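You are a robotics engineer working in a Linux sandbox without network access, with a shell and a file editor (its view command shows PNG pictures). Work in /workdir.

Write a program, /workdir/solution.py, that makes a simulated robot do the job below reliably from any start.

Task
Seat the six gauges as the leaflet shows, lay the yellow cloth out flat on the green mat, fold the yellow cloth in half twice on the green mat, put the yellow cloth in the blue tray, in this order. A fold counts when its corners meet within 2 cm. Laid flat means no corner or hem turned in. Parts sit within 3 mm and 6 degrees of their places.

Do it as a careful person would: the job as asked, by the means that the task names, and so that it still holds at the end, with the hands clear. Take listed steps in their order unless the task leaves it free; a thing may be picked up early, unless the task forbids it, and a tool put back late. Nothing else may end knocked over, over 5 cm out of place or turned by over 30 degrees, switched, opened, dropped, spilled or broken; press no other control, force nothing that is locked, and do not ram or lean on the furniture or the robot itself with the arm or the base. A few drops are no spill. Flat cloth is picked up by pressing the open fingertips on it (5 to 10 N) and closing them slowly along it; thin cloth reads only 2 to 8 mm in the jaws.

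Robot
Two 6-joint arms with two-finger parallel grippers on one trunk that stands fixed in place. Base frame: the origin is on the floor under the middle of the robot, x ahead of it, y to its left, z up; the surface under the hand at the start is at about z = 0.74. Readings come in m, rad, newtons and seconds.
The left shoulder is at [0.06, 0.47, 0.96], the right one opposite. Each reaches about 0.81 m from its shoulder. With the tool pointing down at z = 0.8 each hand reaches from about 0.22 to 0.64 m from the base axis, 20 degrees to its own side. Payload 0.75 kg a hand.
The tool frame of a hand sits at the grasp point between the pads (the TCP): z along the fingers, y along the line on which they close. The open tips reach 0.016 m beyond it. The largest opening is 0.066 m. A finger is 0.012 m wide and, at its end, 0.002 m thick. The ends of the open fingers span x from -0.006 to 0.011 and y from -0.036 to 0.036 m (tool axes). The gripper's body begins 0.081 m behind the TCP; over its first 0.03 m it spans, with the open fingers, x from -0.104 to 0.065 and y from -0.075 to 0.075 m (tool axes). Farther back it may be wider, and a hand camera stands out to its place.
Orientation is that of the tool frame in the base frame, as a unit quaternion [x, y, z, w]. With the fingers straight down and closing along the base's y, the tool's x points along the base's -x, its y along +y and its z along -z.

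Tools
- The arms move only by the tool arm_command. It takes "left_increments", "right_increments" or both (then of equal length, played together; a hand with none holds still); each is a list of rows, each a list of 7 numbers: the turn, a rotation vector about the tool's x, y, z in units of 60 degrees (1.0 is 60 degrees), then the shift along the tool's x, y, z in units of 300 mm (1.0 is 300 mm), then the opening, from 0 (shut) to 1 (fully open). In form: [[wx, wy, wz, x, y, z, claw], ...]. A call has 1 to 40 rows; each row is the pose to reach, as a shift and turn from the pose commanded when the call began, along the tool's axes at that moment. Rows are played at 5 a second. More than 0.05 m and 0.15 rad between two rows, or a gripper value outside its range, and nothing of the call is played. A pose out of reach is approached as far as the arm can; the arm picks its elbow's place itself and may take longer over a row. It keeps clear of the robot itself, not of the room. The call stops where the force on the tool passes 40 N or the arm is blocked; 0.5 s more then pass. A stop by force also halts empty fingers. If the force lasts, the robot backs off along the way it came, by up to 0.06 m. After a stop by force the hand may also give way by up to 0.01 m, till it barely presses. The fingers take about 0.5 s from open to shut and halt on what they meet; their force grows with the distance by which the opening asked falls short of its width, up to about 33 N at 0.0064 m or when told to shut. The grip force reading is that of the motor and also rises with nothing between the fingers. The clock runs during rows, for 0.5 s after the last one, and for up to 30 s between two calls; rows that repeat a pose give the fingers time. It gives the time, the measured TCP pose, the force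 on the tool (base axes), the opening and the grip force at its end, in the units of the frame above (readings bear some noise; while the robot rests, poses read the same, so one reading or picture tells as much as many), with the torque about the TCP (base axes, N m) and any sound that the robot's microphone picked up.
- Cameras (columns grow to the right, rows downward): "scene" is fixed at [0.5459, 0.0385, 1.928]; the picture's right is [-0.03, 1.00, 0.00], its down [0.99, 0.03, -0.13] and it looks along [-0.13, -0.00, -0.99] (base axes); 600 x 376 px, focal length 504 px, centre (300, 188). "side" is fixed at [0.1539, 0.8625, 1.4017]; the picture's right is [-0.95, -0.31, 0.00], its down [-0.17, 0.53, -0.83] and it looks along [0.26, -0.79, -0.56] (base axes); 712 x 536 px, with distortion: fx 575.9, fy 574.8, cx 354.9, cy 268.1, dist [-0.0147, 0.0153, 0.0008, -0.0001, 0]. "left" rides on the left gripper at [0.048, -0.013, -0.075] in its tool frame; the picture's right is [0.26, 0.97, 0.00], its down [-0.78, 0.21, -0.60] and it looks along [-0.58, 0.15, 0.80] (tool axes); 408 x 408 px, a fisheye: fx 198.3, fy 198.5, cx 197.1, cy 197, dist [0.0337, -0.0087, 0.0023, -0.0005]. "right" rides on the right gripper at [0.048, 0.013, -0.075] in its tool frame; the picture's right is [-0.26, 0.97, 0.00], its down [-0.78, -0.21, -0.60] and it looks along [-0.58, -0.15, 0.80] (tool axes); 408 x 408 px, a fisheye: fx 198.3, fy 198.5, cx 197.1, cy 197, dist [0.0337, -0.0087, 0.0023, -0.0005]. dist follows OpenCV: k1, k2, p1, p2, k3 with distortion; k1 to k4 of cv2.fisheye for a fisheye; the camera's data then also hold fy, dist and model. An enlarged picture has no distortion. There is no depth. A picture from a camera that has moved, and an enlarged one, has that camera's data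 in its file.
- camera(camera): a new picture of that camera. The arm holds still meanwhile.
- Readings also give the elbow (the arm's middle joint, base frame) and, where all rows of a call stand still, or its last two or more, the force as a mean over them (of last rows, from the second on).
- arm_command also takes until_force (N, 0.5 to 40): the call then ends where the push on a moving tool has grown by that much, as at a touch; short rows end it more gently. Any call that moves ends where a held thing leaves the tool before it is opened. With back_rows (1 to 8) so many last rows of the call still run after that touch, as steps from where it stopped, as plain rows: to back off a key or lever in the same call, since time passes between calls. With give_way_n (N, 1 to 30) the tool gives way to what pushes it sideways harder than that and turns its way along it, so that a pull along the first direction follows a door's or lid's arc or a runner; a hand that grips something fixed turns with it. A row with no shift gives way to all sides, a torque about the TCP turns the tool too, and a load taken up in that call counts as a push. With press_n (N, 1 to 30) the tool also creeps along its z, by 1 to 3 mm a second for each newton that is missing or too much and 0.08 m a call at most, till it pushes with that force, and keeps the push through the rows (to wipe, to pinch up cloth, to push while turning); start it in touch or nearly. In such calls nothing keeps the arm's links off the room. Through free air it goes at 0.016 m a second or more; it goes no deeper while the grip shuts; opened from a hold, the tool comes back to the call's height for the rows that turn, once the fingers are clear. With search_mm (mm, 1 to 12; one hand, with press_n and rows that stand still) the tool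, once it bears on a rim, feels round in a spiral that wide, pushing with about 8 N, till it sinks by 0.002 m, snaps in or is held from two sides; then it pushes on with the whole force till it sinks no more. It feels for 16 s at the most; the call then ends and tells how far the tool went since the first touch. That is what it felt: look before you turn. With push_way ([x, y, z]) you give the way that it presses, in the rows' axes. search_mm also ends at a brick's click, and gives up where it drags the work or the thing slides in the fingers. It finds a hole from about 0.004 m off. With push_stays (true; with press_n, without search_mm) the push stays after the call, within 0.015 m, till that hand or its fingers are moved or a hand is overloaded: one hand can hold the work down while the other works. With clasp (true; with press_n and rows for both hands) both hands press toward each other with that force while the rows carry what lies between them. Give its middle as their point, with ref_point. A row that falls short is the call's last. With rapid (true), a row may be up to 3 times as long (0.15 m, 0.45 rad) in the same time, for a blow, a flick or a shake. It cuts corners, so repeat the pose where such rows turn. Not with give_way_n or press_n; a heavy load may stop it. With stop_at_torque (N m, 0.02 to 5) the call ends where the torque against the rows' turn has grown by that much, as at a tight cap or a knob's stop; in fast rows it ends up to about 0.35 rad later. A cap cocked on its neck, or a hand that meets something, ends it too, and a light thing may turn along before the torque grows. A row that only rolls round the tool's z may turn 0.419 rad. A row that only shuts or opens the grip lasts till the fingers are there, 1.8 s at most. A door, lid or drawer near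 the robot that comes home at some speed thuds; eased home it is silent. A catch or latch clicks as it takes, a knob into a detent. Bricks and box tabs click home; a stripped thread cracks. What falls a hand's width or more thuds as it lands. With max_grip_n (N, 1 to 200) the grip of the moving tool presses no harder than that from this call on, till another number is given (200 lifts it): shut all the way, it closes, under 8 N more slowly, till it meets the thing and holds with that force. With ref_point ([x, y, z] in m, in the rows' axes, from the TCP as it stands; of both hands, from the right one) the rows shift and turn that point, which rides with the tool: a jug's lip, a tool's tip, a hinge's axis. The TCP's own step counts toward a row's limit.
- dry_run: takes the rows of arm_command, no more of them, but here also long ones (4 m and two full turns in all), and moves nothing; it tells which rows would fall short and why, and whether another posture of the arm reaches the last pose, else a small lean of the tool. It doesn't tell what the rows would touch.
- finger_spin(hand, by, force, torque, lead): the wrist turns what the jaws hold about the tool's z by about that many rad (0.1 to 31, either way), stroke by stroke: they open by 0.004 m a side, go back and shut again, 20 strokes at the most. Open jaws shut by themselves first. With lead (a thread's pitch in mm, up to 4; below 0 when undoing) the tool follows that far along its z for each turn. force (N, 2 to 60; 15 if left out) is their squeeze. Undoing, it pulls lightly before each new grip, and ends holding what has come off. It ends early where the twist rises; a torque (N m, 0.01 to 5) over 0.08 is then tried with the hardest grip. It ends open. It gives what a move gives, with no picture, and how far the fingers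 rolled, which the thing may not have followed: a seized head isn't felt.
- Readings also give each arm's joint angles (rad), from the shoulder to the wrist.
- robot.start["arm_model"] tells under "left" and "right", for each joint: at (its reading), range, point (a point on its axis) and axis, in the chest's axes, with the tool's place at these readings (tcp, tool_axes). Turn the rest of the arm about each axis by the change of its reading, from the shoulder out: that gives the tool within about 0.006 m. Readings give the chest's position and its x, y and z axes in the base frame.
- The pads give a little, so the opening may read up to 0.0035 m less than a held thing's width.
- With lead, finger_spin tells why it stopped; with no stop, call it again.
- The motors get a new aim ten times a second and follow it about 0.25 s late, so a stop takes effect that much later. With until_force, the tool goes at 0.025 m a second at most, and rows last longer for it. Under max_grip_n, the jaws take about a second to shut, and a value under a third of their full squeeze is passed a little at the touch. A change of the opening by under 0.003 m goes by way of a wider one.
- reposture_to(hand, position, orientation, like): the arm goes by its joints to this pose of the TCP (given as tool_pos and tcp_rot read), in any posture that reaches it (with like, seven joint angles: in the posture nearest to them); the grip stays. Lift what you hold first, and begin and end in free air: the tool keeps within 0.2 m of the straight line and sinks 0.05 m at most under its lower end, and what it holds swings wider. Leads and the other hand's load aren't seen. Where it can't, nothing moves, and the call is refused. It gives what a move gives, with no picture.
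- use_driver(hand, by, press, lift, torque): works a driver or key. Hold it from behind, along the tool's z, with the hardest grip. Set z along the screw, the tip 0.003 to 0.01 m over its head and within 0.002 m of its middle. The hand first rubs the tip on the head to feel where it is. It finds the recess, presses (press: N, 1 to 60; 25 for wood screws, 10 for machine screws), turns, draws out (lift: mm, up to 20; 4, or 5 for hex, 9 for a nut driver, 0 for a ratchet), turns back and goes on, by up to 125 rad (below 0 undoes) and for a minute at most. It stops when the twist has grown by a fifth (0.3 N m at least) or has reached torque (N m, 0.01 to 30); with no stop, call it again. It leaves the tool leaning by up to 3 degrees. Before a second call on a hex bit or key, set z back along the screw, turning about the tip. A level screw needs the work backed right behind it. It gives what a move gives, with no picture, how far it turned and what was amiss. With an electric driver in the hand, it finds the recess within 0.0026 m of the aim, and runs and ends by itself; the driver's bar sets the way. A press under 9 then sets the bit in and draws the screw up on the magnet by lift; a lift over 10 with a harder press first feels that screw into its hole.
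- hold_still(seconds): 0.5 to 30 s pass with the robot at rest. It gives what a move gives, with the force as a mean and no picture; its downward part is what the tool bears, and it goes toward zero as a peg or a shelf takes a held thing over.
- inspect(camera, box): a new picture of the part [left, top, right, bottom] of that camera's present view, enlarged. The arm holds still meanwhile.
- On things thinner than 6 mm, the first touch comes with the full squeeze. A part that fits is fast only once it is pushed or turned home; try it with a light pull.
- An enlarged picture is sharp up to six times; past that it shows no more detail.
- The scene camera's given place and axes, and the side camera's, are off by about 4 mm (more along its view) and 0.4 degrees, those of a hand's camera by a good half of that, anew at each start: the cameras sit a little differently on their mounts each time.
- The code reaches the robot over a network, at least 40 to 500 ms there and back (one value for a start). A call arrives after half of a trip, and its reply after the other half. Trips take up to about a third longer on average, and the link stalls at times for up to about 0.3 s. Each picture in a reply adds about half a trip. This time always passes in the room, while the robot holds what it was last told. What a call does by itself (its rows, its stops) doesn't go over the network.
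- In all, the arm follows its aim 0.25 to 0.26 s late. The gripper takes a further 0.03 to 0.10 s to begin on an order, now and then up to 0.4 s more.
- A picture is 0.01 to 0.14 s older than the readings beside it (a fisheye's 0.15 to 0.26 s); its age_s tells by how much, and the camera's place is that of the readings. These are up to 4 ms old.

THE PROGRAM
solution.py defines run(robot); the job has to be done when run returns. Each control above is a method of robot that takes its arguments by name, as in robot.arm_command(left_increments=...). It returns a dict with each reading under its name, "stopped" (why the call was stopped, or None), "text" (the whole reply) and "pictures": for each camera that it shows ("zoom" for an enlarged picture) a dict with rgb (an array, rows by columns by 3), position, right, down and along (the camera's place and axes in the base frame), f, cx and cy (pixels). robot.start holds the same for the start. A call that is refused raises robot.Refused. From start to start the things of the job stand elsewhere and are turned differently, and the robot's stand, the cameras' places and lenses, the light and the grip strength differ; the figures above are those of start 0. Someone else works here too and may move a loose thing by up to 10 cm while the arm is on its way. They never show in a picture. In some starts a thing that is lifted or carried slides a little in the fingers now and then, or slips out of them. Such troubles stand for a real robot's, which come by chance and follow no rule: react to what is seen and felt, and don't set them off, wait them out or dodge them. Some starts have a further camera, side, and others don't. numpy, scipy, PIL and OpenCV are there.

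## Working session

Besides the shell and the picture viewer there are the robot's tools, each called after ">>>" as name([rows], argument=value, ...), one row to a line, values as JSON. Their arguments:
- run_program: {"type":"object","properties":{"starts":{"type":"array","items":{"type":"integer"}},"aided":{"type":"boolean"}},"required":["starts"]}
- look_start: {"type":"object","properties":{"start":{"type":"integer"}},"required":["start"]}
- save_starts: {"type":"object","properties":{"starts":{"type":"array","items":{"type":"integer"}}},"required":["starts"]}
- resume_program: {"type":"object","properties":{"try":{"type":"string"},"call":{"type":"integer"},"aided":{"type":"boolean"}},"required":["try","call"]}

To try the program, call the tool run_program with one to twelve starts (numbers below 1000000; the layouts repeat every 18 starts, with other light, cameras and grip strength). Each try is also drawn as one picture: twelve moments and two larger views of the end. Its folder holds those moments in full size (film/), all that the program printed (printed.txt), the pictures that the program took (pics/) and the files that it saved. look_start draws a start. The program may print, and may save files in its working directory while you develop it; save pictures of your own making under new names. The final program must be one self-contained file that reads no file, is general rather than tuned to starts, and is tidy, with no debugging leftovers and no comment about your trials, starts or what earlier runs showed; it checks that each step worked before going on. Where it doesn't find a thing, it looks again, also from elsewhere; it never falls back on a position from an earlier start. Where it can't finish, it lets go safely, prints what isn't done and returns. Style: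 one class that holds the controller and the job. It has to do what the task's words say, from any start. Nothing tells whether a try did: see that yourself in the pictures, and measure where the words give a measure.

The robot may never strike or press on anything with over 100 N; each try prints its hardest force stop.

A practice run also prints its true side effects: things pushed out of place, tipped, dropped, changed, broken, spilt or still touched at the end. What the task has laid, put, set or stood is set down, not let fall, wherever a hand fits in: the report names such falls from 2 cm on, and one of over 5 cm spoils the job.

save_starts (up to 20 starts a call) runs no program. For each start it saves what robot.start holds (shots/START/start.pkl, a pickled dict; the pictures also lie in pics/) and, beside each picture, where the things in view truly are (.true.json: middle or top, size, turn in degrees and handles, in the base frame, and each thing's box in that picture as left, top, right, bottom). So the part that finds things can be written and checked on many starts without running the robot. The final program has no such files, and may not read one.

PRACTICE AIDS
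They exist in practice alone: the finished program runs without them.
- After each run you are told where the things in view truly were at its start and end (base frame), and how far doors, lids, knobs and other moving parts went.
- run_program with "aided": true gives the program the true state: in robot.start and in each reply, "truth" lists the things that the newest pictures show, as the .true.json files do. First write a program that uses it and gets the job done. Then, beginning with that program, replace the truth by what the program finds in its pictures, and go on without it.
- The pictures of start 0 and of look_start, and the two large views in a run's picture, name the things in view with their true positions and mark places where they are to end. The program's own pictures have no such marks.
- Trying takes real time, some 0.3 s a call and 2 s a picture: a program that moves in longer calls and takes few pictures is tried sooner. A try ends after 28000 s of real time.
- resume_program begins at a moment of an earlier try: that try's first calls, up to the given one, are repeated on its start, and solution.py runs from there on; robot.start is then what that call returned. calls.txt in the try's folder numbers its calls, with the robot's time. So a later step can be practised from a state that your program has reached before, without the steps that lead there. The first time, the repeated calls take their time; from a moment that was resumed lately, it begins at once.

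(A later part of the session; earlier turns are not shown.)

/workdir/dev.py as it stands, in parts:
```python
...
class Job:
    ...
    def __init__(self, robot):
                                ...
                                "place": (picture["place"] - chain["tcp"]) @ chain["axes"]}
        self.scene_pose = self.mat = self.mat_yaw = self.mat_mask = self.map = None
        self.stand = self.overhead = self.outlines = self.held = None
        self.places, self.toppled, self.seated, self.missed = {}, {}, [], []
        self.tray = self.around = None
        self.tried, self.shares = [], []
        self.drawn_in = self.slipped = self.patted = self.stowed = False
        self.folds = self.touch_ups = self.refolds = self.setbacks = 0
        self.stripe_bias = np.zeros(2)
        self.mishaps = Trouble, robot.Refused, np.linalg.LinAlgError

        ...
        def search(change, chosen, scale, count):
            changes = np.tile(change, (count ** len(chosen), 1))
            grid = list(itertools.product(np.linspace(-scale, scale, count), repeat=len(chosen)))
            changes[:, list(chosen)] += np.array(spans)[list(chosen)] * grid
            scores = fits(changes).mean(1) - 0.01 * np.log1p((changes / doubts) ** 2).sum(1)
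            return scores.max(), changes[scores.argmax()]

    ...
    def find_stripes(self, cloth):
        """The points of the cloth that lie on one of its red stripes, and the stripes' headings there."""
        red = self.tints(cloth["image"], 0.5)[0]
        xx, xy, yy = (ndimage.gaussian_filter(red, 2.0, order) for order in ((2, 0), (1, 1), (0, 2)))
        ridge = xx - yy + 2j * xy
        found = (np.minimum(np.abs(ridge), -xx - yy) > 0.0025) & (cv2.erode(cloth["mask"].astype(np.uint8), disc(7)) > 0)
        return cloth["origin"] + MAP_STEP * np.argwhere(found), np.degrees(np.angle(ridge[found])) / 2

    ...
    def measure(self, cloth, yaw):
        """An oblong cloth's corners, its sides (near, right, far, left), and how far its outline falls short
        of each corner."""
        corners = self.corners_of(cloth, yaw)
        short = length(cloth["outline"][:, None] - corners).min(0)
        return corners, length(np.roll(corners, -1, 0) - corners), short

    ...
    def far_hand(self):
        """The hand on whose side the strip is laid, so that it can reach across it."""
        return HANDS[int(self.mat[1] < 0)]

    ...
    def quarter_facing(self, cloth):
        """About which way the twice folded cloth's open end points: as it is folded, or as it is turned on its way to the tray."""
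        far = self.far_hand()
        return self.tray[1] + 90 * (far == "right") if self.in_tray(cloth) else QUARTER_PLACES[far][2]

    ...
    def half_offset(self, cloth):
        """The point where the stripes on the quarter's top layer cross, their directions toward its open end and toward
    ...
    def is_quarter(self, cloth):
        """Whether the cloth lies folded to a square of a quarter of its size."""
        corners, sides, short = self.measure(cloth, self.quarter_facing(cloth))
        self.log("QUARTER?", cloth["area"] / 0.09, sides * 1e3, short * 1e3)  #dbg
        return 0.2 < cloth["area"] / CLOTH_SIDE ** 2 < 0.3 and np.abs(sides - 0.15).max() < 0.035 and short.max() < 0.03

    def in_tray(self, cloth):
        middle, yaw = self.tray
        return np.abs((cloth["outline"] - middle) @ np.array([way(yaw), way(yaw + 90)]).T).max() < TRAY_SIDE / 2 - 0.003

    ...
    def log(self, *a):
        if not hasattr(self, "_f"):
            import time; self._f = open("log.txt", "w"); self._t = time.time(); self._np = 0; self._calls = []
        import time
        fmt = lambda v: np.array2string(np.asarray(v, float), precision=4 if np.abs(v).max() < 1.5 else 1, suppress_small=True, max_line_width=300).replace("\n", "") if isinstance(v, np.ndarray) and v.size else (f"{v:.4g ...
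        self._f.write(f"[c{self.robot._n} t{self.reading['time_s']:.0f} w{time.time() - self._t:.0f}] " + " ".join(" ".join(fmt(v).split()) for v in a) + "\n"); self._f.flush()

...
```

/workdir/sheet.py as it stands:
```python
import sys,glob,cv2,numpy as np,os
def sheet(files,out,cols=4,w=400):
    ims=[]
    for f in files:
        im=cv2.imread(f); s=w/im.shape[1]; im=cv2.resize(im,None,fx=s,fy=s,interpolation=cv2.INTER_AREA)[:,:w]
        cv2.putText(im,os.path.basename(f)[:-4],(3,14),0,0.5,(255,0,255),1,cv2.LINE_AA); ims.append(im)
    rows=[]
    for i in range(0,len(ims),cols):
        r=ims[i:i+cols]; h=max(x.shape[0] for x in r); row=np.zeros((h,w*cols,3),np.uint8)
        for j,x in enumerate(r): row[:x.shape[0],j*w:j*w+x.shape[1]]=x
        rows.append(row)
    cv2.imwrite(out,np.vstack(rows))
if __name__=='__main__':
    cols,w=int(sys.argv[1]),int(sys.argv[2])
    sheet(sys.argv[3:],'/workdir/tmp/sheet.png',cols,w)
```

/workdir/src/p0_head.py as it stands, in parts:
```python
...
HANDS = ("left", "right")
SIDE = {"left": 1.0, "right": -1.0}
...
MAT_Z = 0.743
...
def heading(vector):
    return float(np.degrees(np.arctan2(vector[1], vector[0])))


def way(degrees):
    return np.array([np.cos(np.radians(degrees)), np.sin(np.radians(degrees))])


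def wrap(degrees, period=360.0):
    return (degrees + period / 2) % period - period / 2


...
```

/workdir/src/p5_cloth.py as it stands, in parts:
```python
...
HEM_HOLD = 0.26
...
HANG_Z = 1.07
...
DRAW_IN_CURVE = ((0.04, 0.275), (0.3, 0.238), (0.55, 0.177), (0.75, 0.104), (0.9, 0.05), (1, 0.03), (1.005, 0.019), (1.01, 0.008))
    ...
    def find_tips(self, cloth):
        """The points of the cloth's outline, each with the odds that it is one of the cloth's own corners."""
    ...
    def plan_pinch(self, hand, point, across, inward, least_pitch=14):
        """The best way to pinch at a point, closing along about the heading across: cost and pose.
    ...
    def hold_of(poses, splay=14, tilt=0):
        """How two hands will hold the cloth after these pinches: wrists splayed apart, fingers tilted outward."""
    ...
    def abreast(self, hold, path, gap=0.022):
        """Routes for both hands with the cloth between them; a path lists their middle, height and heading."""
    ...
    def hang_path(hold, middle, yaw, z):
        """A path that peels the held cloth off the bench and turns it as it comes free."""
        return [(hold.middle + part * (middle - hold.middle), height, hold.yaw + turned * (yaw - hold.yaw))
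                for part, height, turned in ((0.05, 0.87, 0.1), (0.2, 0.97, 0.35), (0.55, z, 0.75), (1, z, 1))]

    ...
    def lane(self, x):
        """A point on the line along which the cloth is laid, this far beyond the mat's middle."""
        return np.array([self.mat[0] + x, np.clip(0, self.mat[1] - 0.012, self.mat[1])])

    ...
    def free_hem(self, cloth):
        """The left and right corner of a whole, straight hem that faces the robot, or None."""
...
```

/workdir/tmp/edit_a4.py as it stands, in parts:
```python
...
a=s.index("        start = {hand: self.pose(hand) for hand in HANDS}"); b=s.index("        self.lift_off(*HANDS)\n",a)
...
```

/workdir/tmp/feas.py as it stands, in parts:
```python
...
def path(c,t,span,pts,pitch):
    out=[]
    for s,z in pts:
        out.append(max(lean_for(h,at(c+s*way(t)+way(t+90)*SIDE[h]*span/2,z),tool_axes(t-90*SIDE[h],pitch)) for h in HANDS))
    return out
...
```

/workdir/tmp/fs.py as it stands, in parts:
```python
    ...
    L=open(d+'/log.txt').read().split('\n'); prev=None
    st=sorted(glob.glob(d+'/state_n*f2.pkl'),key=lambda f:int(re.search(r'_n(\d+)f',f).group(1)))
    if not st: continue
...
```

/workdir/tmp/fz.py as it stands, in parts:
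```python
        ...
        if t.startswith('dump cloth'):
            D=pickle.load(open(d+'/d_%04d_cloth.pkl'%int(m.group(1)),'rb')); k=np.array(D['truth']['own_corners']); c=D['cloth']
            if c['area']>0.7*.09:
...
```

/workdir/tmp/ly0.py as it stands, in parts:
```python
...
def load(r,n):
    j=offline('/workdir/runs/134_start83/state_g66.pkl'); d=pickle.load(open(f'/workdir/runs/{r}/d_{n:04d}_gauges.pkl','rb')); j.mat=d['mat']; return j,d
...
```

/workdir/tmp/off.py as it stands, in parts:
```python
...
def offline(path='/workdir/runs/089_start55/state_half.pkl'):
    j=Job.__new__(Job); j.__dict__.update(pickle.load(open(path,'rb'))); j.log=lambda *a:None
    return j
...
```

```bash
cd /workdir && diff <(sed -n '/def plan_straddle/,$p' src_bak_1400/p6_fold.py) <(sed -n '/def plan_straddle/,$p' src_bak_1500/p6_fold.py); diff <(sed -n '/def plan_straddle/,$p' src_bak_1300/p6_fold.py) <(sed -n '/def plan_straddle/,$p' src_bak_1400/p6_fold.py) | cut -c1-200; grep -h "QUARTER_PLACES =\|TRAY_CURVE =" src_bak_1?00/p6_fold.py; ls -la --time-style=+%H:%M -d runs/157_start84 runs/162_start96 src_bak_1?00; for d in runs/157_* runs/162_* runs/163_start115; do grep -q LEANS $d/log.txt && echo $d $(grep -hE "LEANS|STRADDLE|PINCH r" $d/log.txt | grep -A2 STRADDLE | cut -d']' -f2- | cut -c1-90 | head -3) $(grep -h "TRUEGAP" $d/log.txt | tail -2 | awk '{print $(NF-1)"/"$NF}'); done; grep -h clamped runs/162_start102/log.txt
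```

```text
QUARTER_PLACES = {"left": (0.014, -0.005, -12), "right": (0.041, -0.11, 35)}
TRAY_CURVE = ((-0.2, 0.018), (-0.165, 0.043), (0.05, 0.042), (0.09, 0.008))
QUARTER_PLACES = {"left": (0.014, -0.005, -12), "right": (0.041, -0.11, 35)}
TRAY_CURVE = ((-0.2, 0.018), (-0.165, 0.043), (0.05, 0.042), (0.09, 0.008))
QUARTER_PLACES = {"left": (0.014, -0.005, -12), "right": (0.041, -0.11, 35)}
TRAY_CURVE = ((-0.2, 0.018), (-0.165, 0.043), (0.05, 0.042), (0.09, 0.008))
drwxr-xr-x 4 agent agent 12288 13:53 runs/157_start84
drwxr-xr-x 4 agent agent  4096 14:30 runs/162_start96
drwxr-xr-x 2 agent agent  4096 12:54 src_bak_1300
drwxr-xr-x 2 agent agent  4096 13:58 src_bak_1400
drwxr-xr-x 2 agent agent  4096 15:03 src_bak_1500
runs/157_start84 STRADDLE 0 0 20 LEANS 9.274 -54.27 [0, 0, 0, 0, 12, 18] PINCH r3.4mm/6N 26/19 24/18
runs/157_start86 STRADDLE 0 0 21 LEANS 14.87 -59.87 [0, 0, 0, 0, 14, 20] PINCH r2.5mm/7N 13/13 11/11
runs/157_start87 STRADDLE 0 0 20 LEANS 55.16 -100.2 [0, 0, 0, 0, 1, 7] PINCH r4.0mm/4N 17/15 14/10
runs/157_start89 STRADDLE 0 0 20 LEANS 48.51 -93.51 [0, 0, 0, 0, 25, 32] PINCH r4.2mm/4N 25/25 24/22
runs/157_start90 STRADDLE 0 0 23 LEANS 56.16 -101.2 [0, 0, 0, 0, 0, 4] PINCH r4.4mm/4N 15/14 19/16
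runs/157_start91 STRADDLE 0 0 19 LEANS 8.95 -53.95 [0, 0, 0, 0, 12, 18] PINCH r3.3mm/7N 16/16 13/13
runs/157_start92 STRADDLE 0 0 21 LEANS 57.23 -102.2 [0, 0, 0, 0, 0, 5] PINCH r4.8mm/5N 24/24 14/11
runs/157_start93 STRADDLE 0 0 21 LEANS 53.56 -98.56 [0, 0, 0, 0, 10, 17] PINCH r4.9mm/6N 20/19 16/16
runs/157_start95 STRADDLE 0 0 4 LEANS 20.9 -65.9 [0, 0, 0, 0, 4, 9] PINCH r3.0mm/0N 32/32 39/39
runs/162_start102 STRADDLE 0 0 20 LEANS 11.94 -56.94 [0, 0, 0, 0, 15, 21] PINCH r2.7mm/7N 17/13 29/26
runs/162_start103 STRADDLE 0 0 19 LEANS 55.64 -100.6 [0, 0, 0, 0, 10, 18] PINCH r3.7mm/7N 23/22 16/16
runs/162_start104 STRADDLE 0 0 12 LEANS 12.89 -57.04 [0, 0, 0, 0, 14, 20] PINCH r2.9mm/6N 21/17 28/25
runs/162_start105 STRADDLE 0 0 20 LEANS 63.31 -108.3 [0, 0, 0, 0, 0, 5] PINCH r3.5mm/7N 17/15 32/29
runs/162_start106 STRADDLE 0 0 19 LEANS 11.67 -56.67 [0, 0, 0, 0, 16, 22] PINCH r2.9mm/6N 21/12 70/69
runs/162_start107 STRADDLE 0 0 22 LEANS 58.86 -103.9 [0, 0, 0, 0, 25, 32] PINCH r3.8mm/6N 16/15 12/11
runs/162_start99 STRADDLE 0 0 22 LEANS 57.25 -102.3 [0, 0, 0, 0, 0, 5] PINCH r3.9mm/6N 8/7 17/16
runs/163_start115 STRADDLE 0 0 18 LEANS 57.35 -102.4 [0, 0, 0, 0, 10, 17] PINCH r5.5mm/7N 19/17 17/16
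[c628 t1183 w1702] K clamped 0.24 [-20, -16, 10] [-22, -17, 14] [-29, 1, 1] [-28, -1, 6]
```

```bash
cd /workdir && cat > tmp/pa.py <<'E'
import glob,re,numpy as np,cv2
ims=[]
for d in sorted(glob.glob('runs/15[7]_*')+glob.glob('runs/16[23]_*')):
    L=open(d+'/log.txt').read().split('\n')
    idx=[i for i,l in enumerate(L) if 'clamped' in l]
    if not idx: continue
    i=idx[0]; out=[]
    pre=[l for l in L[:i] if 'TRUEGAP' in l][-1].split()[-2:]
    for l in L[i:]:
        m=re.search(r'\] K (\w+) \S+ (.*)',l)
        if m:
            k=np.array([eval(x) for x in re.findall(r'\[.*?\]',m.group(2))],float)
            out.append('%s %d/%d z%s'%(m.group(1)[:4],np.linalg.norm(k[:,None]-k,axis=2).max(),np.linalg.norm(k[:,None,:2]-k[:,:2],axis=2).max(),np.sort(k[:,2]).astype(int)))
        m=re.search(r'CLOTH (\w+)',l)
        if m: name=m.group(1)
        if 'TRUEGAP' in l: out.append('/'.join(l.split()[-2:])); break
    print(d[5:].replace('_start','/'),'/'.join(pre),' | '.join(out))
    before=re.search(r'CLOTH (\w+)',[l for l in L[:i] if 'CLOTH' in l][-1]).group(1)
    if d[5:8]!='157':
        pair=[cv2.resize(cv2.imread(glob.glob(d+'/z_*_'+n+'.jpg')[0]),(230,230)) for n in (before,name)]
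        im=np.vstack(pair); cv2.putText(im,d[-3:]+' '+pre[0]+'>'+out[-1],(3,14),0,.5,(0,0,255),1); ims.append(im)
cv2.imwrite('tmp/sheet.png',np.vstack([np.hstack(ims[:4]),np.hstack(ims[4:8])]))
E
python3 tmp/pa.py
```

```text
157/84 26/19 clam 21/17 z[ 1  1  3 20] | drag 21/16 z[ 1  3  3 20] | 24/18
157/86 13/13 clam 11/11 z[1 2 3 6] | drag 11/11 z[1 1 3 4] | 11/11
157/87 17/15 clam 13/11 z[1 1 8 9] | drag 14/12 z[1 1 7 9] | 14/10
157/89 25/25 clam 23/22 z[13 14 21 23] | drag 24/24 z[1 2 2 4] | 24/22
157/90 15/14 clam 19/18 z[1 3 6 8] | drag 20/19 z[1 1 6 8] | 19/16
157/91 16/16 clam 13/13 z[1 1 1 7] | drag 12/12 z[1 1 1 7] | 13/13
157/92 24/24 clam 19/18 z[1 1 1 7] | drag 13/13 z[1 1 1 4] | 14/11
157/93 20/19 clam 20/20 z[3 5 7 7] | drag 21/21 z[3 5 7 7] | 16/16
157/95 33/33 clam 32/32 z[ 1  1  2 17] | 33/33
162/102 17/13 clam 23/19 z[ 1  6 10 14] | drag 28/25 z[ 1  5  8 13] | 29/26
162/103 23/22 clam 22/22 z[3 5 6 7] | drag 16/16 z[3 5 6 6] | 16/16
162/104 21/17 clam 20/15 z[ 1  4  9 15] | drag 23/20 z[ 1  4  9 13] | 28/25
162/105 17/15 clam 21/19 z[ 1  3 10 11] | drag 26/24 z[ 1  3 10 10] | 32/29
162/106 21/12 clam 29/25 z[ 1  1  5 17] | drag 59/57 z[ 1  1  5 16] | 70/69
162/107 16/15 clam 16/16 z[1 1 3 5] | drag 17/16 z[1 2 3 5] | 12/11
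162/99 8/7 clam 5/5 z[1 2 3 3] | drag 17/17 z[1 1 6 9] | 17/16
163/115 14/10 clam 15/15 z[1 2 6 6] | drag 19/19 z[1 2 4 6] | 21/19
```

View /workdir/tmp/sheet.png

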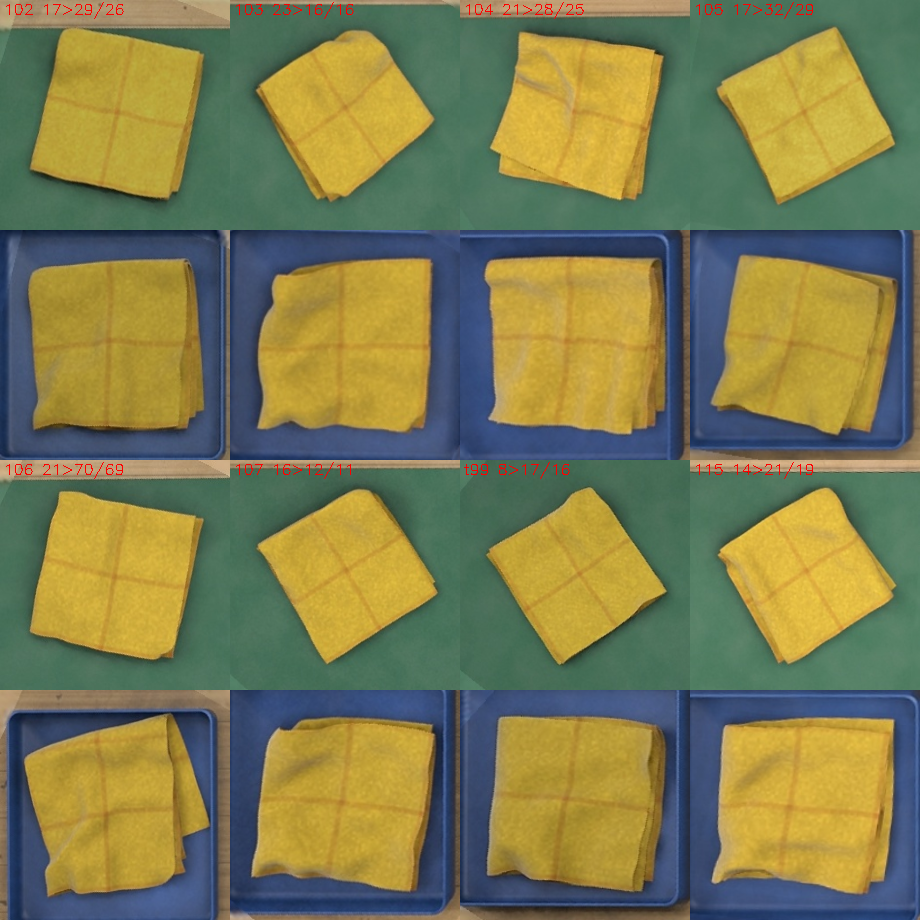

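```bash
cd /workdir && cat > tmp/pb.py <<'E'
import glob,re,numpy as np,pickle,sys
sys.path.insert(0,'.')
R=lambda a:np.array([[np.cos(a),-np.sin(a)],[np.sin(a),np.cos(a)]])
acc={'l':[],'r':[]}
for d in sorted(glob.glob('runs/134_*')+glob.glob('runs/15[7]_*')+glob.glob('runs/16[23]_*')):
    L=open(d+'/log.txt').read().split('\n')
    idx=[i for i,l in enumerate(L) if 'LEANS' in l]
    if not idx: continue
    i=idx[0]; c=int(re.match(r'\[c(\d+)',L[i]).group(1)); swing=float(L[i].split('LEANS')[1].split()[0])
    D=sorted(glob.glob(d+'/d_*_cloth.pkl')); num=lambda f:int(f.split('/d_')[1][:4])
    b=[f for f in D if num(f)<=c][-1]; a=[f for f in D if num(f)>c]
    if not a: continue
    f2=[int(re.match(r'\[c(\d+)',l).group(1)) for l in L[:i] if re.search(r'PINCH \d',l)]
    if not f2: continue
    s=[f for f in D if num(f)<=f2[-1]][-1]
    P=[pickle.load(open(f,'rb')) for f in (s,b,a[0])]
    k0,k1,k2=[np.array(p['truth']['own_corners']) for p in P]; far='r' if P[0]['mat'][1]<0 else 'l'
    top=(k0[:,1]-k0[:,1].mean())*(1 if far=='l' else -1)<0
    o=[*sorted(np.flatnonzero(~top),key=lambda a:-k0[a,2]),*sorted(np.flatnonzero(top),key=lambda a:k0[a,2])]
    u=(k1[o][:3,:2]-k1[o][3,:2])@R(np.radians(swing)).T*1e3; v=(k2[o][:3,:2]-k2[o][3,:2])*1e3
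    print(d[5:].replace('_start','/'),far,'before',u.round().astype(int).tolist(),'lag',(v-u).round().astype(int).tolist())
    acc[far].append(v-u)
for f in acc: print(f,len(acc[f]),np.median(acc[f],0).round(1).tolist(),(1.5*np.median(np.abs(acc[f]-np.median(acc[f],0)),0)).round(1).tolist())
E
python3 tmp/pb.py
```

```text
157/84 l before [[-8, 3], [-5, 18], [-2, 2]] lag [[8, -3], [11, -4], [9, -6]]
157/86 l before [[-5, 9], [-5, 5], [-4, 12]] lag [[8, -12], [-1, -2], [5, -5]]
157/87 r before [[4, -11], [2, 3], [-1, 2]] lag [[-3, 3], [0, -1], [3, -2]]
157/89 r before [[10, 6], [4, -10], [9, -19]] lag [[-5, -1], [-7, 11], [-6, 2]]
157/90 r before [[11, -7], [13, -4], [5, 2]] lag [[-6, -2], [-2, -8], [1, -1]]
157/91 l before [[-1, -10], [-3, 6], [0, 4]] lag [[-4, 1], [4, -4], [4, -4]]
157/92 r before [[13, -20], [4, -10], [6, -4]] lag [[-13, 22], [-12, 12], [-7, 14]]
157/93 r before [[15, -12], [15, -8], [16, -5]] lag [[-8, 0], [-6, -5], [-5, -6]]
157/95 l before [[-13, -3], [-4, -12], [-19, 17]] lag [[0, 6], [-4, 3], [8, 7]]
162/102 l before [[-9, 1], [-11, 8], [0, 0]] lag [[-6, 20], [2, 5], [2, 6]]
162/103 r before [[11, -9], [6, -7], [-11, -6]] lag [[-8, -1], [-1, -4], [1, -1]]
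162/104 l before [[-6, 16], [-1, 12], [0, 1]] lag [[-7, 5], [0, 2], [-1, 8]]
162/105 r before [[-2, 4], [4, 7], [0, -8]] lag [[-8, 23], [-4, 18], [-4, 14]]
162/106 l before [[-2, 11], [-1, 8], [2, 12]] lag [[-50, 34], [-21, 12], [-11, 8]]
162/107 r before [[-4, -14], [1, -10], [2, -3]] lag [[-1, 9], [-1, 3], [0, 7]]
162/99 r before [[3, -4], [5, -5], [5, -2]] lag [[-7, 2], [-15, 18], [-6, 7]]
163/115 r before [[1, -6], [1, 1], [8, -6]] lag [[-11, 21], [-10, 16], [-8, 10]]
l 7 [[-3.6, 4.9], [-0.3, 1.9], [3.6, 6.0]] [[5.5, 11.5], [5.7, 5.4], [6.6, 3.6]]
r 10 [[-7.4, 2.9], [-4.7, 7.2], [-4.2, 4.2]] [[3.4, 6.7], [5.4, 14.6], [4.8, 8.8]]
```

```bash
cd /workdir && cat > tmp/pa.py <<'E'
import glob,re,numpy as np,cv2
ims=[]
for r in range(116,134):
  for d in glob.glob('runs/%d_*'%r):
    try: L=open(d+'/log.txt').read().split('\n')
    except: continue
    out=[]
    for l in L:
        m=re.search(r'\] K (\w+) \S+ (.*)',l)
        if m:
            k=np.array([eval(x) for x in re.findall(r'\[.*?\]',m.group(2))],float)
            out.append('%s %d/%d z%s@%s'%(m.group(1)[:4],np.linalg.norm(k[:,None]-k,axis=2).max(),np.linalg.norm(k[:,None,:2]-k[:,:2],axis=2).max(),np.sort(k[:,2]).astype(int).tolist(),k.mean(0)[:2].astype(int).tolist()) if len(out)==0 or m.group(1) in('clamped','tray') else '%s %d'%(m.group(1)[:4],np.linalg.norm(k[:,None]-k,axis=2).max()))
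        if 'PINCH' in l: out.append(l.split('PINCH')[1])
    print(d[5:8],' | '.join(out)[:260])
    t=glob.glob(d+'/z_*_t.jpg')
    if t: im=cv2.resize(cv2.imread(t[0]),(200,200)); cv2.putText(im,d[5:8],(3,14),0,.5,(0,0,255),1); ims.append(im)
ims+=[ims[0]*0]*(-len(ims)%5)
cv2.imwrite('tmp/sheet.png',np.vstack([np.hstack(ims[i:i+5]) for i in range(0,len(ims),5)]))
E
python3 tmp/pa.py
```

```text
116 half 295/295 z[1, 1, 3, 4]@[-159, -32] |  l2.6mm/4N r2.6mm/3N | pinc 259 | hang 130 | quar 110
117 
118  l12.2mm/3N |  r12.2mm/3N | pinc 263 | hang 114 | quar 107
119  l10.2mm/11N |  r1.7mm/11N | pinc 252 | hang 44 | quar 39
120 shut 28/16 z[1, 3, 19, 29]@[-165, -35] | quar 21 | shut 27 | quar 32 |  r4.6mm/4N | hang 42 | tray 35/35 z[2, 2, 2, 6]@[72, -265]
121  0.0096 | pin 271 | up 270 | afte 270
122  l3.0mm/3N r3.0mm/3N | pinc 390 | hang 290 | half 293 | half 293 | half 292 |  l2.3mm/11N r2.3mm/11N | pinc 259 | hang 66
123 half 292/292 z[2, 3, 14, 17]@[-40, 37] |  l2.3mm/12N r2.3mm/11N | pinc 252 | hang 67
124 half 292/292 z[2, 3, 14, 17]@[-40, 37] | half 291 |  l2.3mm/12N |  r4.0mm/11N | pinc 245 | hang 75 | quar 20
125 patt 16/11 z[1, 2, 12, 15]@[-16, 80] |  r4.3mm/8N | hang 51 | tray 82/82 z[2, 3, 4, 11]@[83, -287]
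126 half 292/292 z[2, 3, 14, 17]@[-40, 37] | half 291 |  l2.3mm/12N |  r2.6mm/12N | pinc 246 | hang 50 | quar 27 | patt 28 |  r3.0mm/6N | hang 28 | tray 59/50 z[19, 41, 50, 50]@[41, -423]
127 patt 28/25 z[1, 2, 14, 19]@[-24, 0] |  r5.9mm/5N | drag 37 | drag 28 | tray 42/42 z[2, 2, 11, 11]@[179, -287]
128 q 20/11 z[1, 2, 17, 20]@[-18, 78] |  r3.3mm/11N | hang 84 | down 64 | tray 64/64 z[2, 2, 2, 4]@[176, -294]
129 q 20/11 z[1, 2, 17, 20]@[-18, 78] | curl 20 |  9.2 | hang 209 | down 166 | tray 167/167 z[1, 1, 2, 21]@[137, -215]
130 patt 28/25 z[1, 2, 14, 19]@[-24, 0] |  r3.6mm/6N | clam 30/27 z[35, 44, 46, 65]@[-19, -6] | drag 270 | down 271 | tray 271/270 z[1, 11, 16, 26]@[140, -339] | tray 271 | tray 272
131 q 20/11 z[1, 2, 17, 20]@[-18, 78] |  r4.6mm/5N | clam 18/8 z[1, 3, 16, 19]@[-19, 72] | hang 75 | down 131 | tray 129/129 z[2, 2, 2, 6]@[110, -356]
132 q 28/25 z[1, 2, 14, 19]@[-24, 0] |  r4.0mm/6N | clam 23/19 z[1, 1, 13, 13]@[-23, -10] | drag 24 | rim 26 | down 25 | tray 27/25 z[2, 3, 13, 18]@[193, -280]
133  l2.2mm/4N r2.9mm/3N | pinc 390 | hang 294 | half 298 | half 293 | half 293 |  r2.4mm/12N |  l2.6mm/10N | pinc 256 | hang 74 | quar 34 | patt 34 |  r2.6mm/5N | clam 32/32 z[1, 1, 2, 2]@[-6, 3] | drag 60 | tray 22/21 z[2, 2, 9, 14]@[186, -261]
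```

View /workdir/tmp/sheet.png

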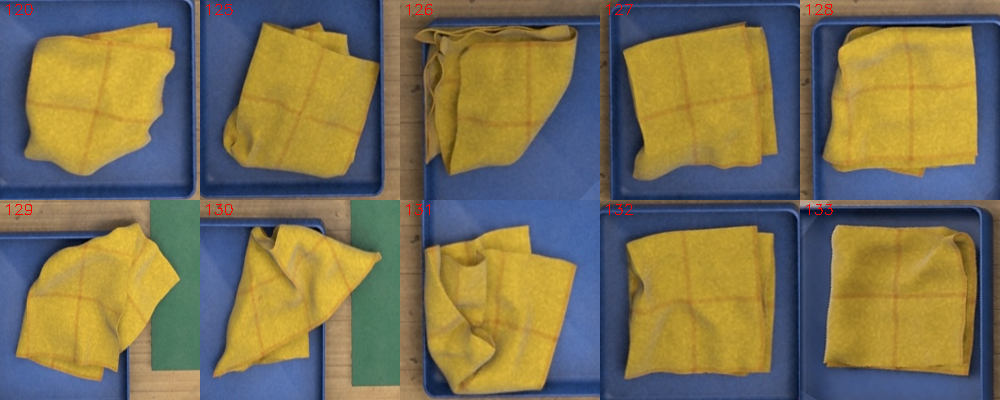

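```bash
cd /workdir && cat tmp/off.py | cut -c1-220; cat > tmp/qt.py <<'E'
import glob,re,numpy as np,pickle,sys
sys.path.insert(0,'tmp'); sys.path.insert(0,'.')
from off import *
import dev
rows=[]
for d in sorted(glob.glob('runs/134_*')+glob.glob('runs/15[7]_*')+glob.glob('runs/16[23]_*')):
    for s in sorted(glob.glob(d+'/state_n*f2.pkl')):
        c=int(re.search(r'_n(\d+)f',s).group(1)); f=glob.glob(d+'/d_%04d_cloth.pkl'%c)
        if not f: continue
        P=pickle.load(open(f[0],'rb')); j=offline(s); cl=P['cloth']; j.log=lambda *a:None; j.trace_quarter=lambda *a:None
        if not hasattr(j,'stripe_bias'): j.stripe_bias=np.zeros(2)
        if not j.in_tray(cl): continue
        k=np.array(P['truth']['own_corners']); g=np.linalg.norm(k[:,None]-k,axis=2).max()*1e3; gx=np.linalg.norm(k[:,None,:2]-k[:,:2],axis=2).max()*1e3
        try:
            cross,axes,off=j.half_offset(cl)
            strays=(np.abs(np.linalg.solve(axes.T,(j.find_stripes(cl)[0]-cross).T)).min(0)>0.008).mean()
            co,sides,short=j.measure(cl,j.quarter_facing(cl))
            o=np.linalg.solve(axes.T,(cl['outline']-cross).T)
            ext=[np.percentile(o[a][(o[1-a]>0.02)&(o[a]>0.03)],90)*1e3-74.5 for a in (0,1)]
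            rows.append((gx,'%s %s c%d g%d xy%d q%d off%s ext%s short%s sides%s strays%.2f area%.3f'%(d[5:].replace('_start','/'),j.far_hand()[0],c,g,gx,j.is_quarter(cl),(off*1e3).round().astype(int),np.round(ext).astype(int),(short*1e3).round().astype(int),(sides*1e3).round().astype(int),strays,cl['area']/.09)))
        except dev.Trouble as e: rows.append((gx,'%s g%d %s'%(d,g,e)))
for r in sorted(rows): print(r[1])
E
python3 build.py && python3 tmp/qt.py; grep -E "TROUBLE|HEMS|PAIR|FETCH|FLAT|DRAW" runs/163_start113/log.txt | cut -c1-130 | head -24
```

```text
import sys,pickle,types,numpy as np
sys.path.insert(0,'/workdir')
import solution as S
from solution import *
def offline(path='/workdir/runs/089_start55/state_half.pkl'):
    j=Job.__new__(Job); j.__dict__.update(pickle.load(open(path,'rb'))); j.log=lambda *a:None
    return j
def set_mat(j,m):
    d=np.array(m)-j.mat; j.mat=np.array(m,float); j.around=j.around+np.r_[d,0,0]; j.tray=(j.tray[0]+d,j.tray[1])
MATS=[(.461,-.03),(.511,.02),(.461,-.13),(.511,-.08),(.561,-.03),(.461,.07),(.461,-.08)]
import glob,cv2
from PIL import Image
def show(ims,cols=6,path='/workdir/tmp/sheet.png'):
    w=max(i.shape[1] for i in ims); rows=[]
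    for k in range(0,len(ims),cols):
        r=ims[k:k+cols]; R=np.zeros((max(i.shape[0] for i in r),w*cols,3),np.uint8)
        for n,i in enumerate(r): R[:i.shape[0],n*w:n*w+i.shape[1]]=i[...,:3]
        rows.append(R)
    Image.fromarray(np.vstack(rows)).save(path)
157/87 r c395 g13 xy10 q1 off[-1 -2] ext[ 5 -1] short[1 0 3 2] sides[136 146 146 143] strays0.00 area0.230
157/92 r c364 g13 xy10 q1 off[ 2 -3] ext[10 -1] short[14  2  5 10] sides[135 141 144 150] strays0.18 area0.224
157/86 l c495 g10 xy10 q1 off[-6 -2] ext[ 0 -1] short[5 8 2 9] sides[147 133 141 154] strays0.29 area0.232
162/107 r c359 g12 xy11 q1 off[-3 -8] ext[ 4 -3] short[14  0  4  9] sides[129 145 156 149] strays0.04 area0.231
134/81 r c380 g13 xy12 q1 off[-5 -1] ext[1 3] short[2 3 5 8] sides[138 137 161 151] strays0.08 area0.238
157/91 l c659 g12 xy12 q1 off[-9 -1] ext[-2  1] short[7 4 1 4] sides[150 141 140 147] strays0.00 area0.233
162/103 r c704 g15 xy15 q1 off[-6 -3] ext[ 0 -1] short[8 2 7 4] sides[129 141 152 135] strays0.00 area0.215
163/115 r c335 g17 xy15 q1 off[ 4 -7] ext[11 -3] short[ 3  1 18  4] sides[128 147 156 140] strays0.20 area0.225
157/93 r c314 g16 xy15 q1 off[-6  1] ext[0 5] short[ 8  4 10  3] sides[138 138 152 150] strays0.00 area0.233
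157/90 r c451 g18 xy16 q1 off[-9  0] ext[-3  3] short[5 5 4 5] sides[141 141 149 151] strays0.00 area0.237
162/99 r c420 g17 xy16 q1 off[ 3 -2] ext[11  0] short[ 2  1  9 13] sides[136 141 156 144] strays0.13 area0.229
163/115 r c326 g18 xy17 q1 off[ 4 -5] ext[11 -3] short[ 3  1 16  5] sides[128 145 153 142] strays0.25 area0.223
134/72 r c696 g17 xy17 q1 off[-4 -9] ext[ 2 -3] short[ 4  3  4 11] sides[137 145 158 154] strays0.10 area0.245
163/115 r c317 g18 xy17 q1 off[  4 -12] ext[11 -3] short[ 6  1 16  4] sides[134 142 161 144] strays0.34 area0.234
134/75 r c370 g18 xy17 q1 off[-4 -9] ext[ 2 -1] short[ 2  2  2 19] sides[138 144 160 155] strays0.03 area0.245
157/84 l c688 g23 xy18 q1 off[-3  9] ext[ 5 12] short[11  5  1  6] sides[149 135 151 153] strays0.30 area0.240
163/115 r c308 g20 xy19 q1 off[  6 -15] ext[14 -4] short[ 5  2 15  4] sides[131 136 161 144] strays0.36 area0.226
134/78 r c829 g24 xy20 q1 off[-6  5] ext[0 8] short[ 5  2 11  1] sides[134 132 144 144] strays0.05 area0.213
157/89 r c757 g24 xy22 q1 off[2 2] ext[10  4] short[5 1 8 7] sides[136 142 156 150] strays0.29 area0.236
134/73 l c530 g24 xy23 q1 off[-6 13] ext[ 0 17] short[ 9 13  4 19] sides[153 131 148 153] strays0.26 area0.232
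162/104 l c688 g28 xy24 q1 off[-6 11] ext[ 0 14] short[ 4  4  1 14] sides[153 142 142 150] strays0.19 area0.235
134/77 l c525 g26 xy24 q1 off[-4  5] ext[3 7] short[9 4 0 7] sides[149 141 143 156] strays0.18 area0.241
162/102 l c638 g29 xy25 q1 off[-4 10] ext[ 2 13] short[ 7  8  1 17] sides[152 140 150 151] strays0.16 area0.242
134/80 r c417 g26 xy26 q1 off[ 1 -3] ext[ 7 -1] short[ 1  3  7 11] sides[131 139 154 152] strays0.06 area0.233
134/77 l c334 g30 xy27 q1 off[ -9 -11] ext[ 2 -8] short[ 8 11  0  7] sides[155 145 118 151] strays0.57 area0.228
162/105 r c396 g31 xy28 q1 off[ 9 -6] ext[17 -2] short[6 3 8 5] sides[143 140 149 150] strays0.12 area0.234
134/83 r c720 g29 xy29 q1 off[-3  9] ext[ 4 13] short[6 3 7 6] sides[136 138 156 148] strays0.10 area0.232
157/95 l c616 g38 xy38 q1 off[ -6 -10] ext[ 7 -2] short[ 5 11  9  8] sides[147 136 157 141] strays0.11 area0.233
134/74 r c802 g39 xy38 q1 off[-10  -7] ext[-3  1] short[ 9  4  8 13] sides[131 129 163 153] strays0.04 area0.227
162/106 l c699 g69 xy68 q0 off[-30 -23] ext[-4  6] short[ 9 11  2 32] sides[172 142 149 165] strays0.48 area0.260
[c27 t23 w30] FLAT? 0.1039 [124.7 146. 229.7 27.7] [ 1.4 0.5 31.7 19.4]
[c27 t23 w30] HEMS
[c27 t23 w31] FETCH right 0.5245
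[c43 t65 w90] FLAT? 0.343 [244.3 89.7 269.8 153. ] [ 0.2 0.8 25.1 4.3]
[c43 t65 w90] HEMS
[c43 t65 w90] PAIR 0.7414 0.333
[c65 t106 w154] FLAT? 0.6501 [259.4 232. 234.8 238.2] [ 4.5 14.6 1.5 1.9]
[c65 t106 w154] HEMS
[c65 t106 w154] PAIR 0.8143 0.8075
[c99 t164 w243] FLAT? 0.6516 [231.7 224.7 246.8 266.8] [11.2 6.6 5. 4.4]
[c99 t164 w243] HEMS
[c99 t164 w244] PAIR 0.8698 0.4924
[c122 t208 w313] FLAT? 0.6606 [283.1 196.9 252.8 262.8] [10. 30.9 4.1 7.3]
[c122 t208 w313] HEMS
[c122 t208 w313] PAIR 0.7616 0.8553
[c145 t259 w405] FLAT? 0.6705 [222.4 247.9 260. 248.1] [8.6 4. 3.8 5.8]
[c145 t259 w405] HEMS
[c145 t259 w406] PAIR 0.7056 0.9306
[c165 t301 w478] FLAT? 0.7044 [315.3 251.6 178. 292.9] [36.8 5.1 3.2 1.1]
[c165 t301 w478] HEMS (np.float64(1.65), np.float64(0.271))
[c165 t301 w479] TROUBLE the cloth cannot be laid within reach
[c172 t310 w484] FLAT? 0.7046 [315.3 251.5 178. 292.9] [36.6 5.1 3.2 1.2]
[c172 t310 w484] HEMS (np.float64(1.64), np.float64(0.271))
[c172 t310 w484] PAIR 0.7281 0.9135
```

```bash
cd /workdir && grep -E "TROUBLE|PAIR|FETCH|DRAW|SPREAD|TAUT|WIDE|true corner|CLOTH" runs/163_start113/log.txt | sed -E 's/ t[0-9]+ w[0-9]+//; s/rect.*//' | cut -c1-70 | sed -n 1,60p | paste - - - | cut -c1-200; python3 sheet.py 6 200 $(ls runs/163_start113/z_*_n*f0.jpg | head -24) ; cat > tmp/di.py <<'E'
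import sys; sys.path.insert(0,'tmp')
from off import *
j=offline('/workdir/runs/163_start113/state_n165f0.pkl'); cl=pickle.load(open('runs/163_start113/d_0165_cloth.pkl','rb'))['cloth']
cl=dict(cl,tips=j.find_tips(cl)); co=j.free_hem(cl); print(j.mat,co)
yaw = wrap(heading(co[0] - co[1]) - 90)
poses = {hand: j.plan_pinch(hand, corner - 0.001 * way(yaw) - 0.014 * SIDE[hand] * way(yaw + 90), yaw, yaw)[1] for hand, corner in zip(HANDS, co)}
hold = j.hold_of(poses, 8, 40)._replace(span=HEM_HOLD)
for far in np.arange(0.17, 0.08, -0.015):
    start, end = j.lane(far), j.lane(max(-0.172, far - 0.31, 0.32 - j.mat[0]))
    lay = [(start + gone * (end - start), MAT_Z + height, 0) for gone, height in DRAW_IN_CURVE]
    for nm,p in (('hang',j.hang_path(hold, start, 0, HANG_Z)),('lay',lay)):
        try: j.abreast(hold,p); print(far,nm,'ok')
        except Trouble as e: print(round(far,3),nm,e)
E
python3 tmp/di.py
```

```text
[c27] CLOTH n27f0 area 0.1039 	[c27] FETCH right 0.5245	[c43] CLOTH n43f0 area 0.343 
[c43] PAIR 0.7414 0.333	[c43] true corner dist 4 21	[c43] SPREAD span 0.2133 yaw 3.798
[c56] TAUT 0.2493 [-5.2 -1.8 -0.3 3.5 8.4]	[c65] CLOTH n65f0 area 0.6501 	[c65] PAIR 0.8143 0.8075
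[c65] true corner dist 5 2	[c65] SPREAD span 0.2177 yaw 4.441	[c90] TAUT 0.262 [-3.6 -2.1 -3.5 -1.9 3.2 9.3]
[c99] CLOTH n99f0 area 0.6516 	[c99] PAIR 0.8698 0.4924	[c99] true corner dist 3 10
[c99] SPREAD span 0.2151 yaw 10.74	[c113] TAUT 0.2511 [-1.1 0.5 1.6 5.6 8.9]	[c122] CLOTH n122f0 area 0.6606 
[c122] PAIR 0.7616 0.8553	[c122] true corner dist 47 4	[c122] SPREAD span 0.221 yaw -79.54
[c136] TAUT 0.262 [ 4. 3.4 3.7 7.2 7.7 13.3]	[c145] CLOTH n145f0 area 0.6705 	[c145] PAIR 0.7056 0.9306
[c145] true corner dist 53 3	[c145] SPREAD span 0.1651 yaw 13.42	[c156] TAUT 0.1741 [ 8.5 15.1]
[c165] CLOTH n165f0 area 0.7044 	[c165] TROUBLE the cloth cannot be laid within reach	[c172] CLOTH n172f0 area 0.7046 
[c172] PAIR 0.7281 0.9135	[c172] true corner dist 7 3	[c172] SPREAD span 0.2521 yaw 2.598
[c183] WIDE 0.2611 [-1.3417 -0.8372]	[c192] CLOTH n192f0 area 0.822 	[c192] TROUBLE the cloth cannot be laid within reach
[c199] CLOTH n199f0 area 0.822 	[c199] PAIR 0.9363 0.7906	[c199] true corner dist 4 3
[c199] SPREAD span 0.263 yaw -0.1253	[c208] WIDE 0.263 []	[c217] CLOTH n217f0 area 0.8314 
[c217] TROUBLE the cloth cannot be laid within reach	[c224] CLOTH n224f0 area 0.8315 	[c224] PAIR 0.9192 0.8681
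[c224] true corner dist 2 3	[c224] SPREAD span 0.2671 yaw 1.038	[c233] WIDE 0.2671 []
[c242] CLOTH n242f0 area 0.8398 	[c242] TROUBLE the cloth cannot be laid within reach	[c249] CLOTH n249f0 area 0.8396 
[c249] PAIR 0.93 0.7969	[c249] true corner dist 3 4	[c249] SPREAD span 0.2672 yaw 1.911
[c258] WIDE 0.2672 []	[c267] CLOTH n267f0 area 0.8434 	[c267] TROUBLE the cloth cannot be laid within reach
[c274] CLOTH n274f0 area 0.8434 	[c274] PAIR 0.8733 0.9115	[c274] true corner dist 3 3
[0.46282453 0.07220609] (array([0.36046855, 0.23005418]), array([ 0.37268498, -0.04028723]))
0.17 hang ok
0.17 lay the left hand cannot reach [0.32 0.19 0.75]
0.15500000000000003 hang ok
0.155 lay the left hand cannot reach [0.32 0.19 0.75]
0.14000000000000004 hang ok
0.14 lay the left hand cannot reach [0.32 0.19 0.75]
0.12500000000000006 hang ok
0.125 lay the left hand cannot reach [0.32 0.19 0.75]
0.11000000000000007 hang ok
0.11 lay the left hand cannot reach [0.32 0.19 0.75]
0.09500000000000008 hang ok
0.095 lay the left hand cannot reach [0.32 0.19 0.75]
0.0800000000000001 hang ok
0.08 lay the left hand cannot reach [0.32 0.19 0.75]
```

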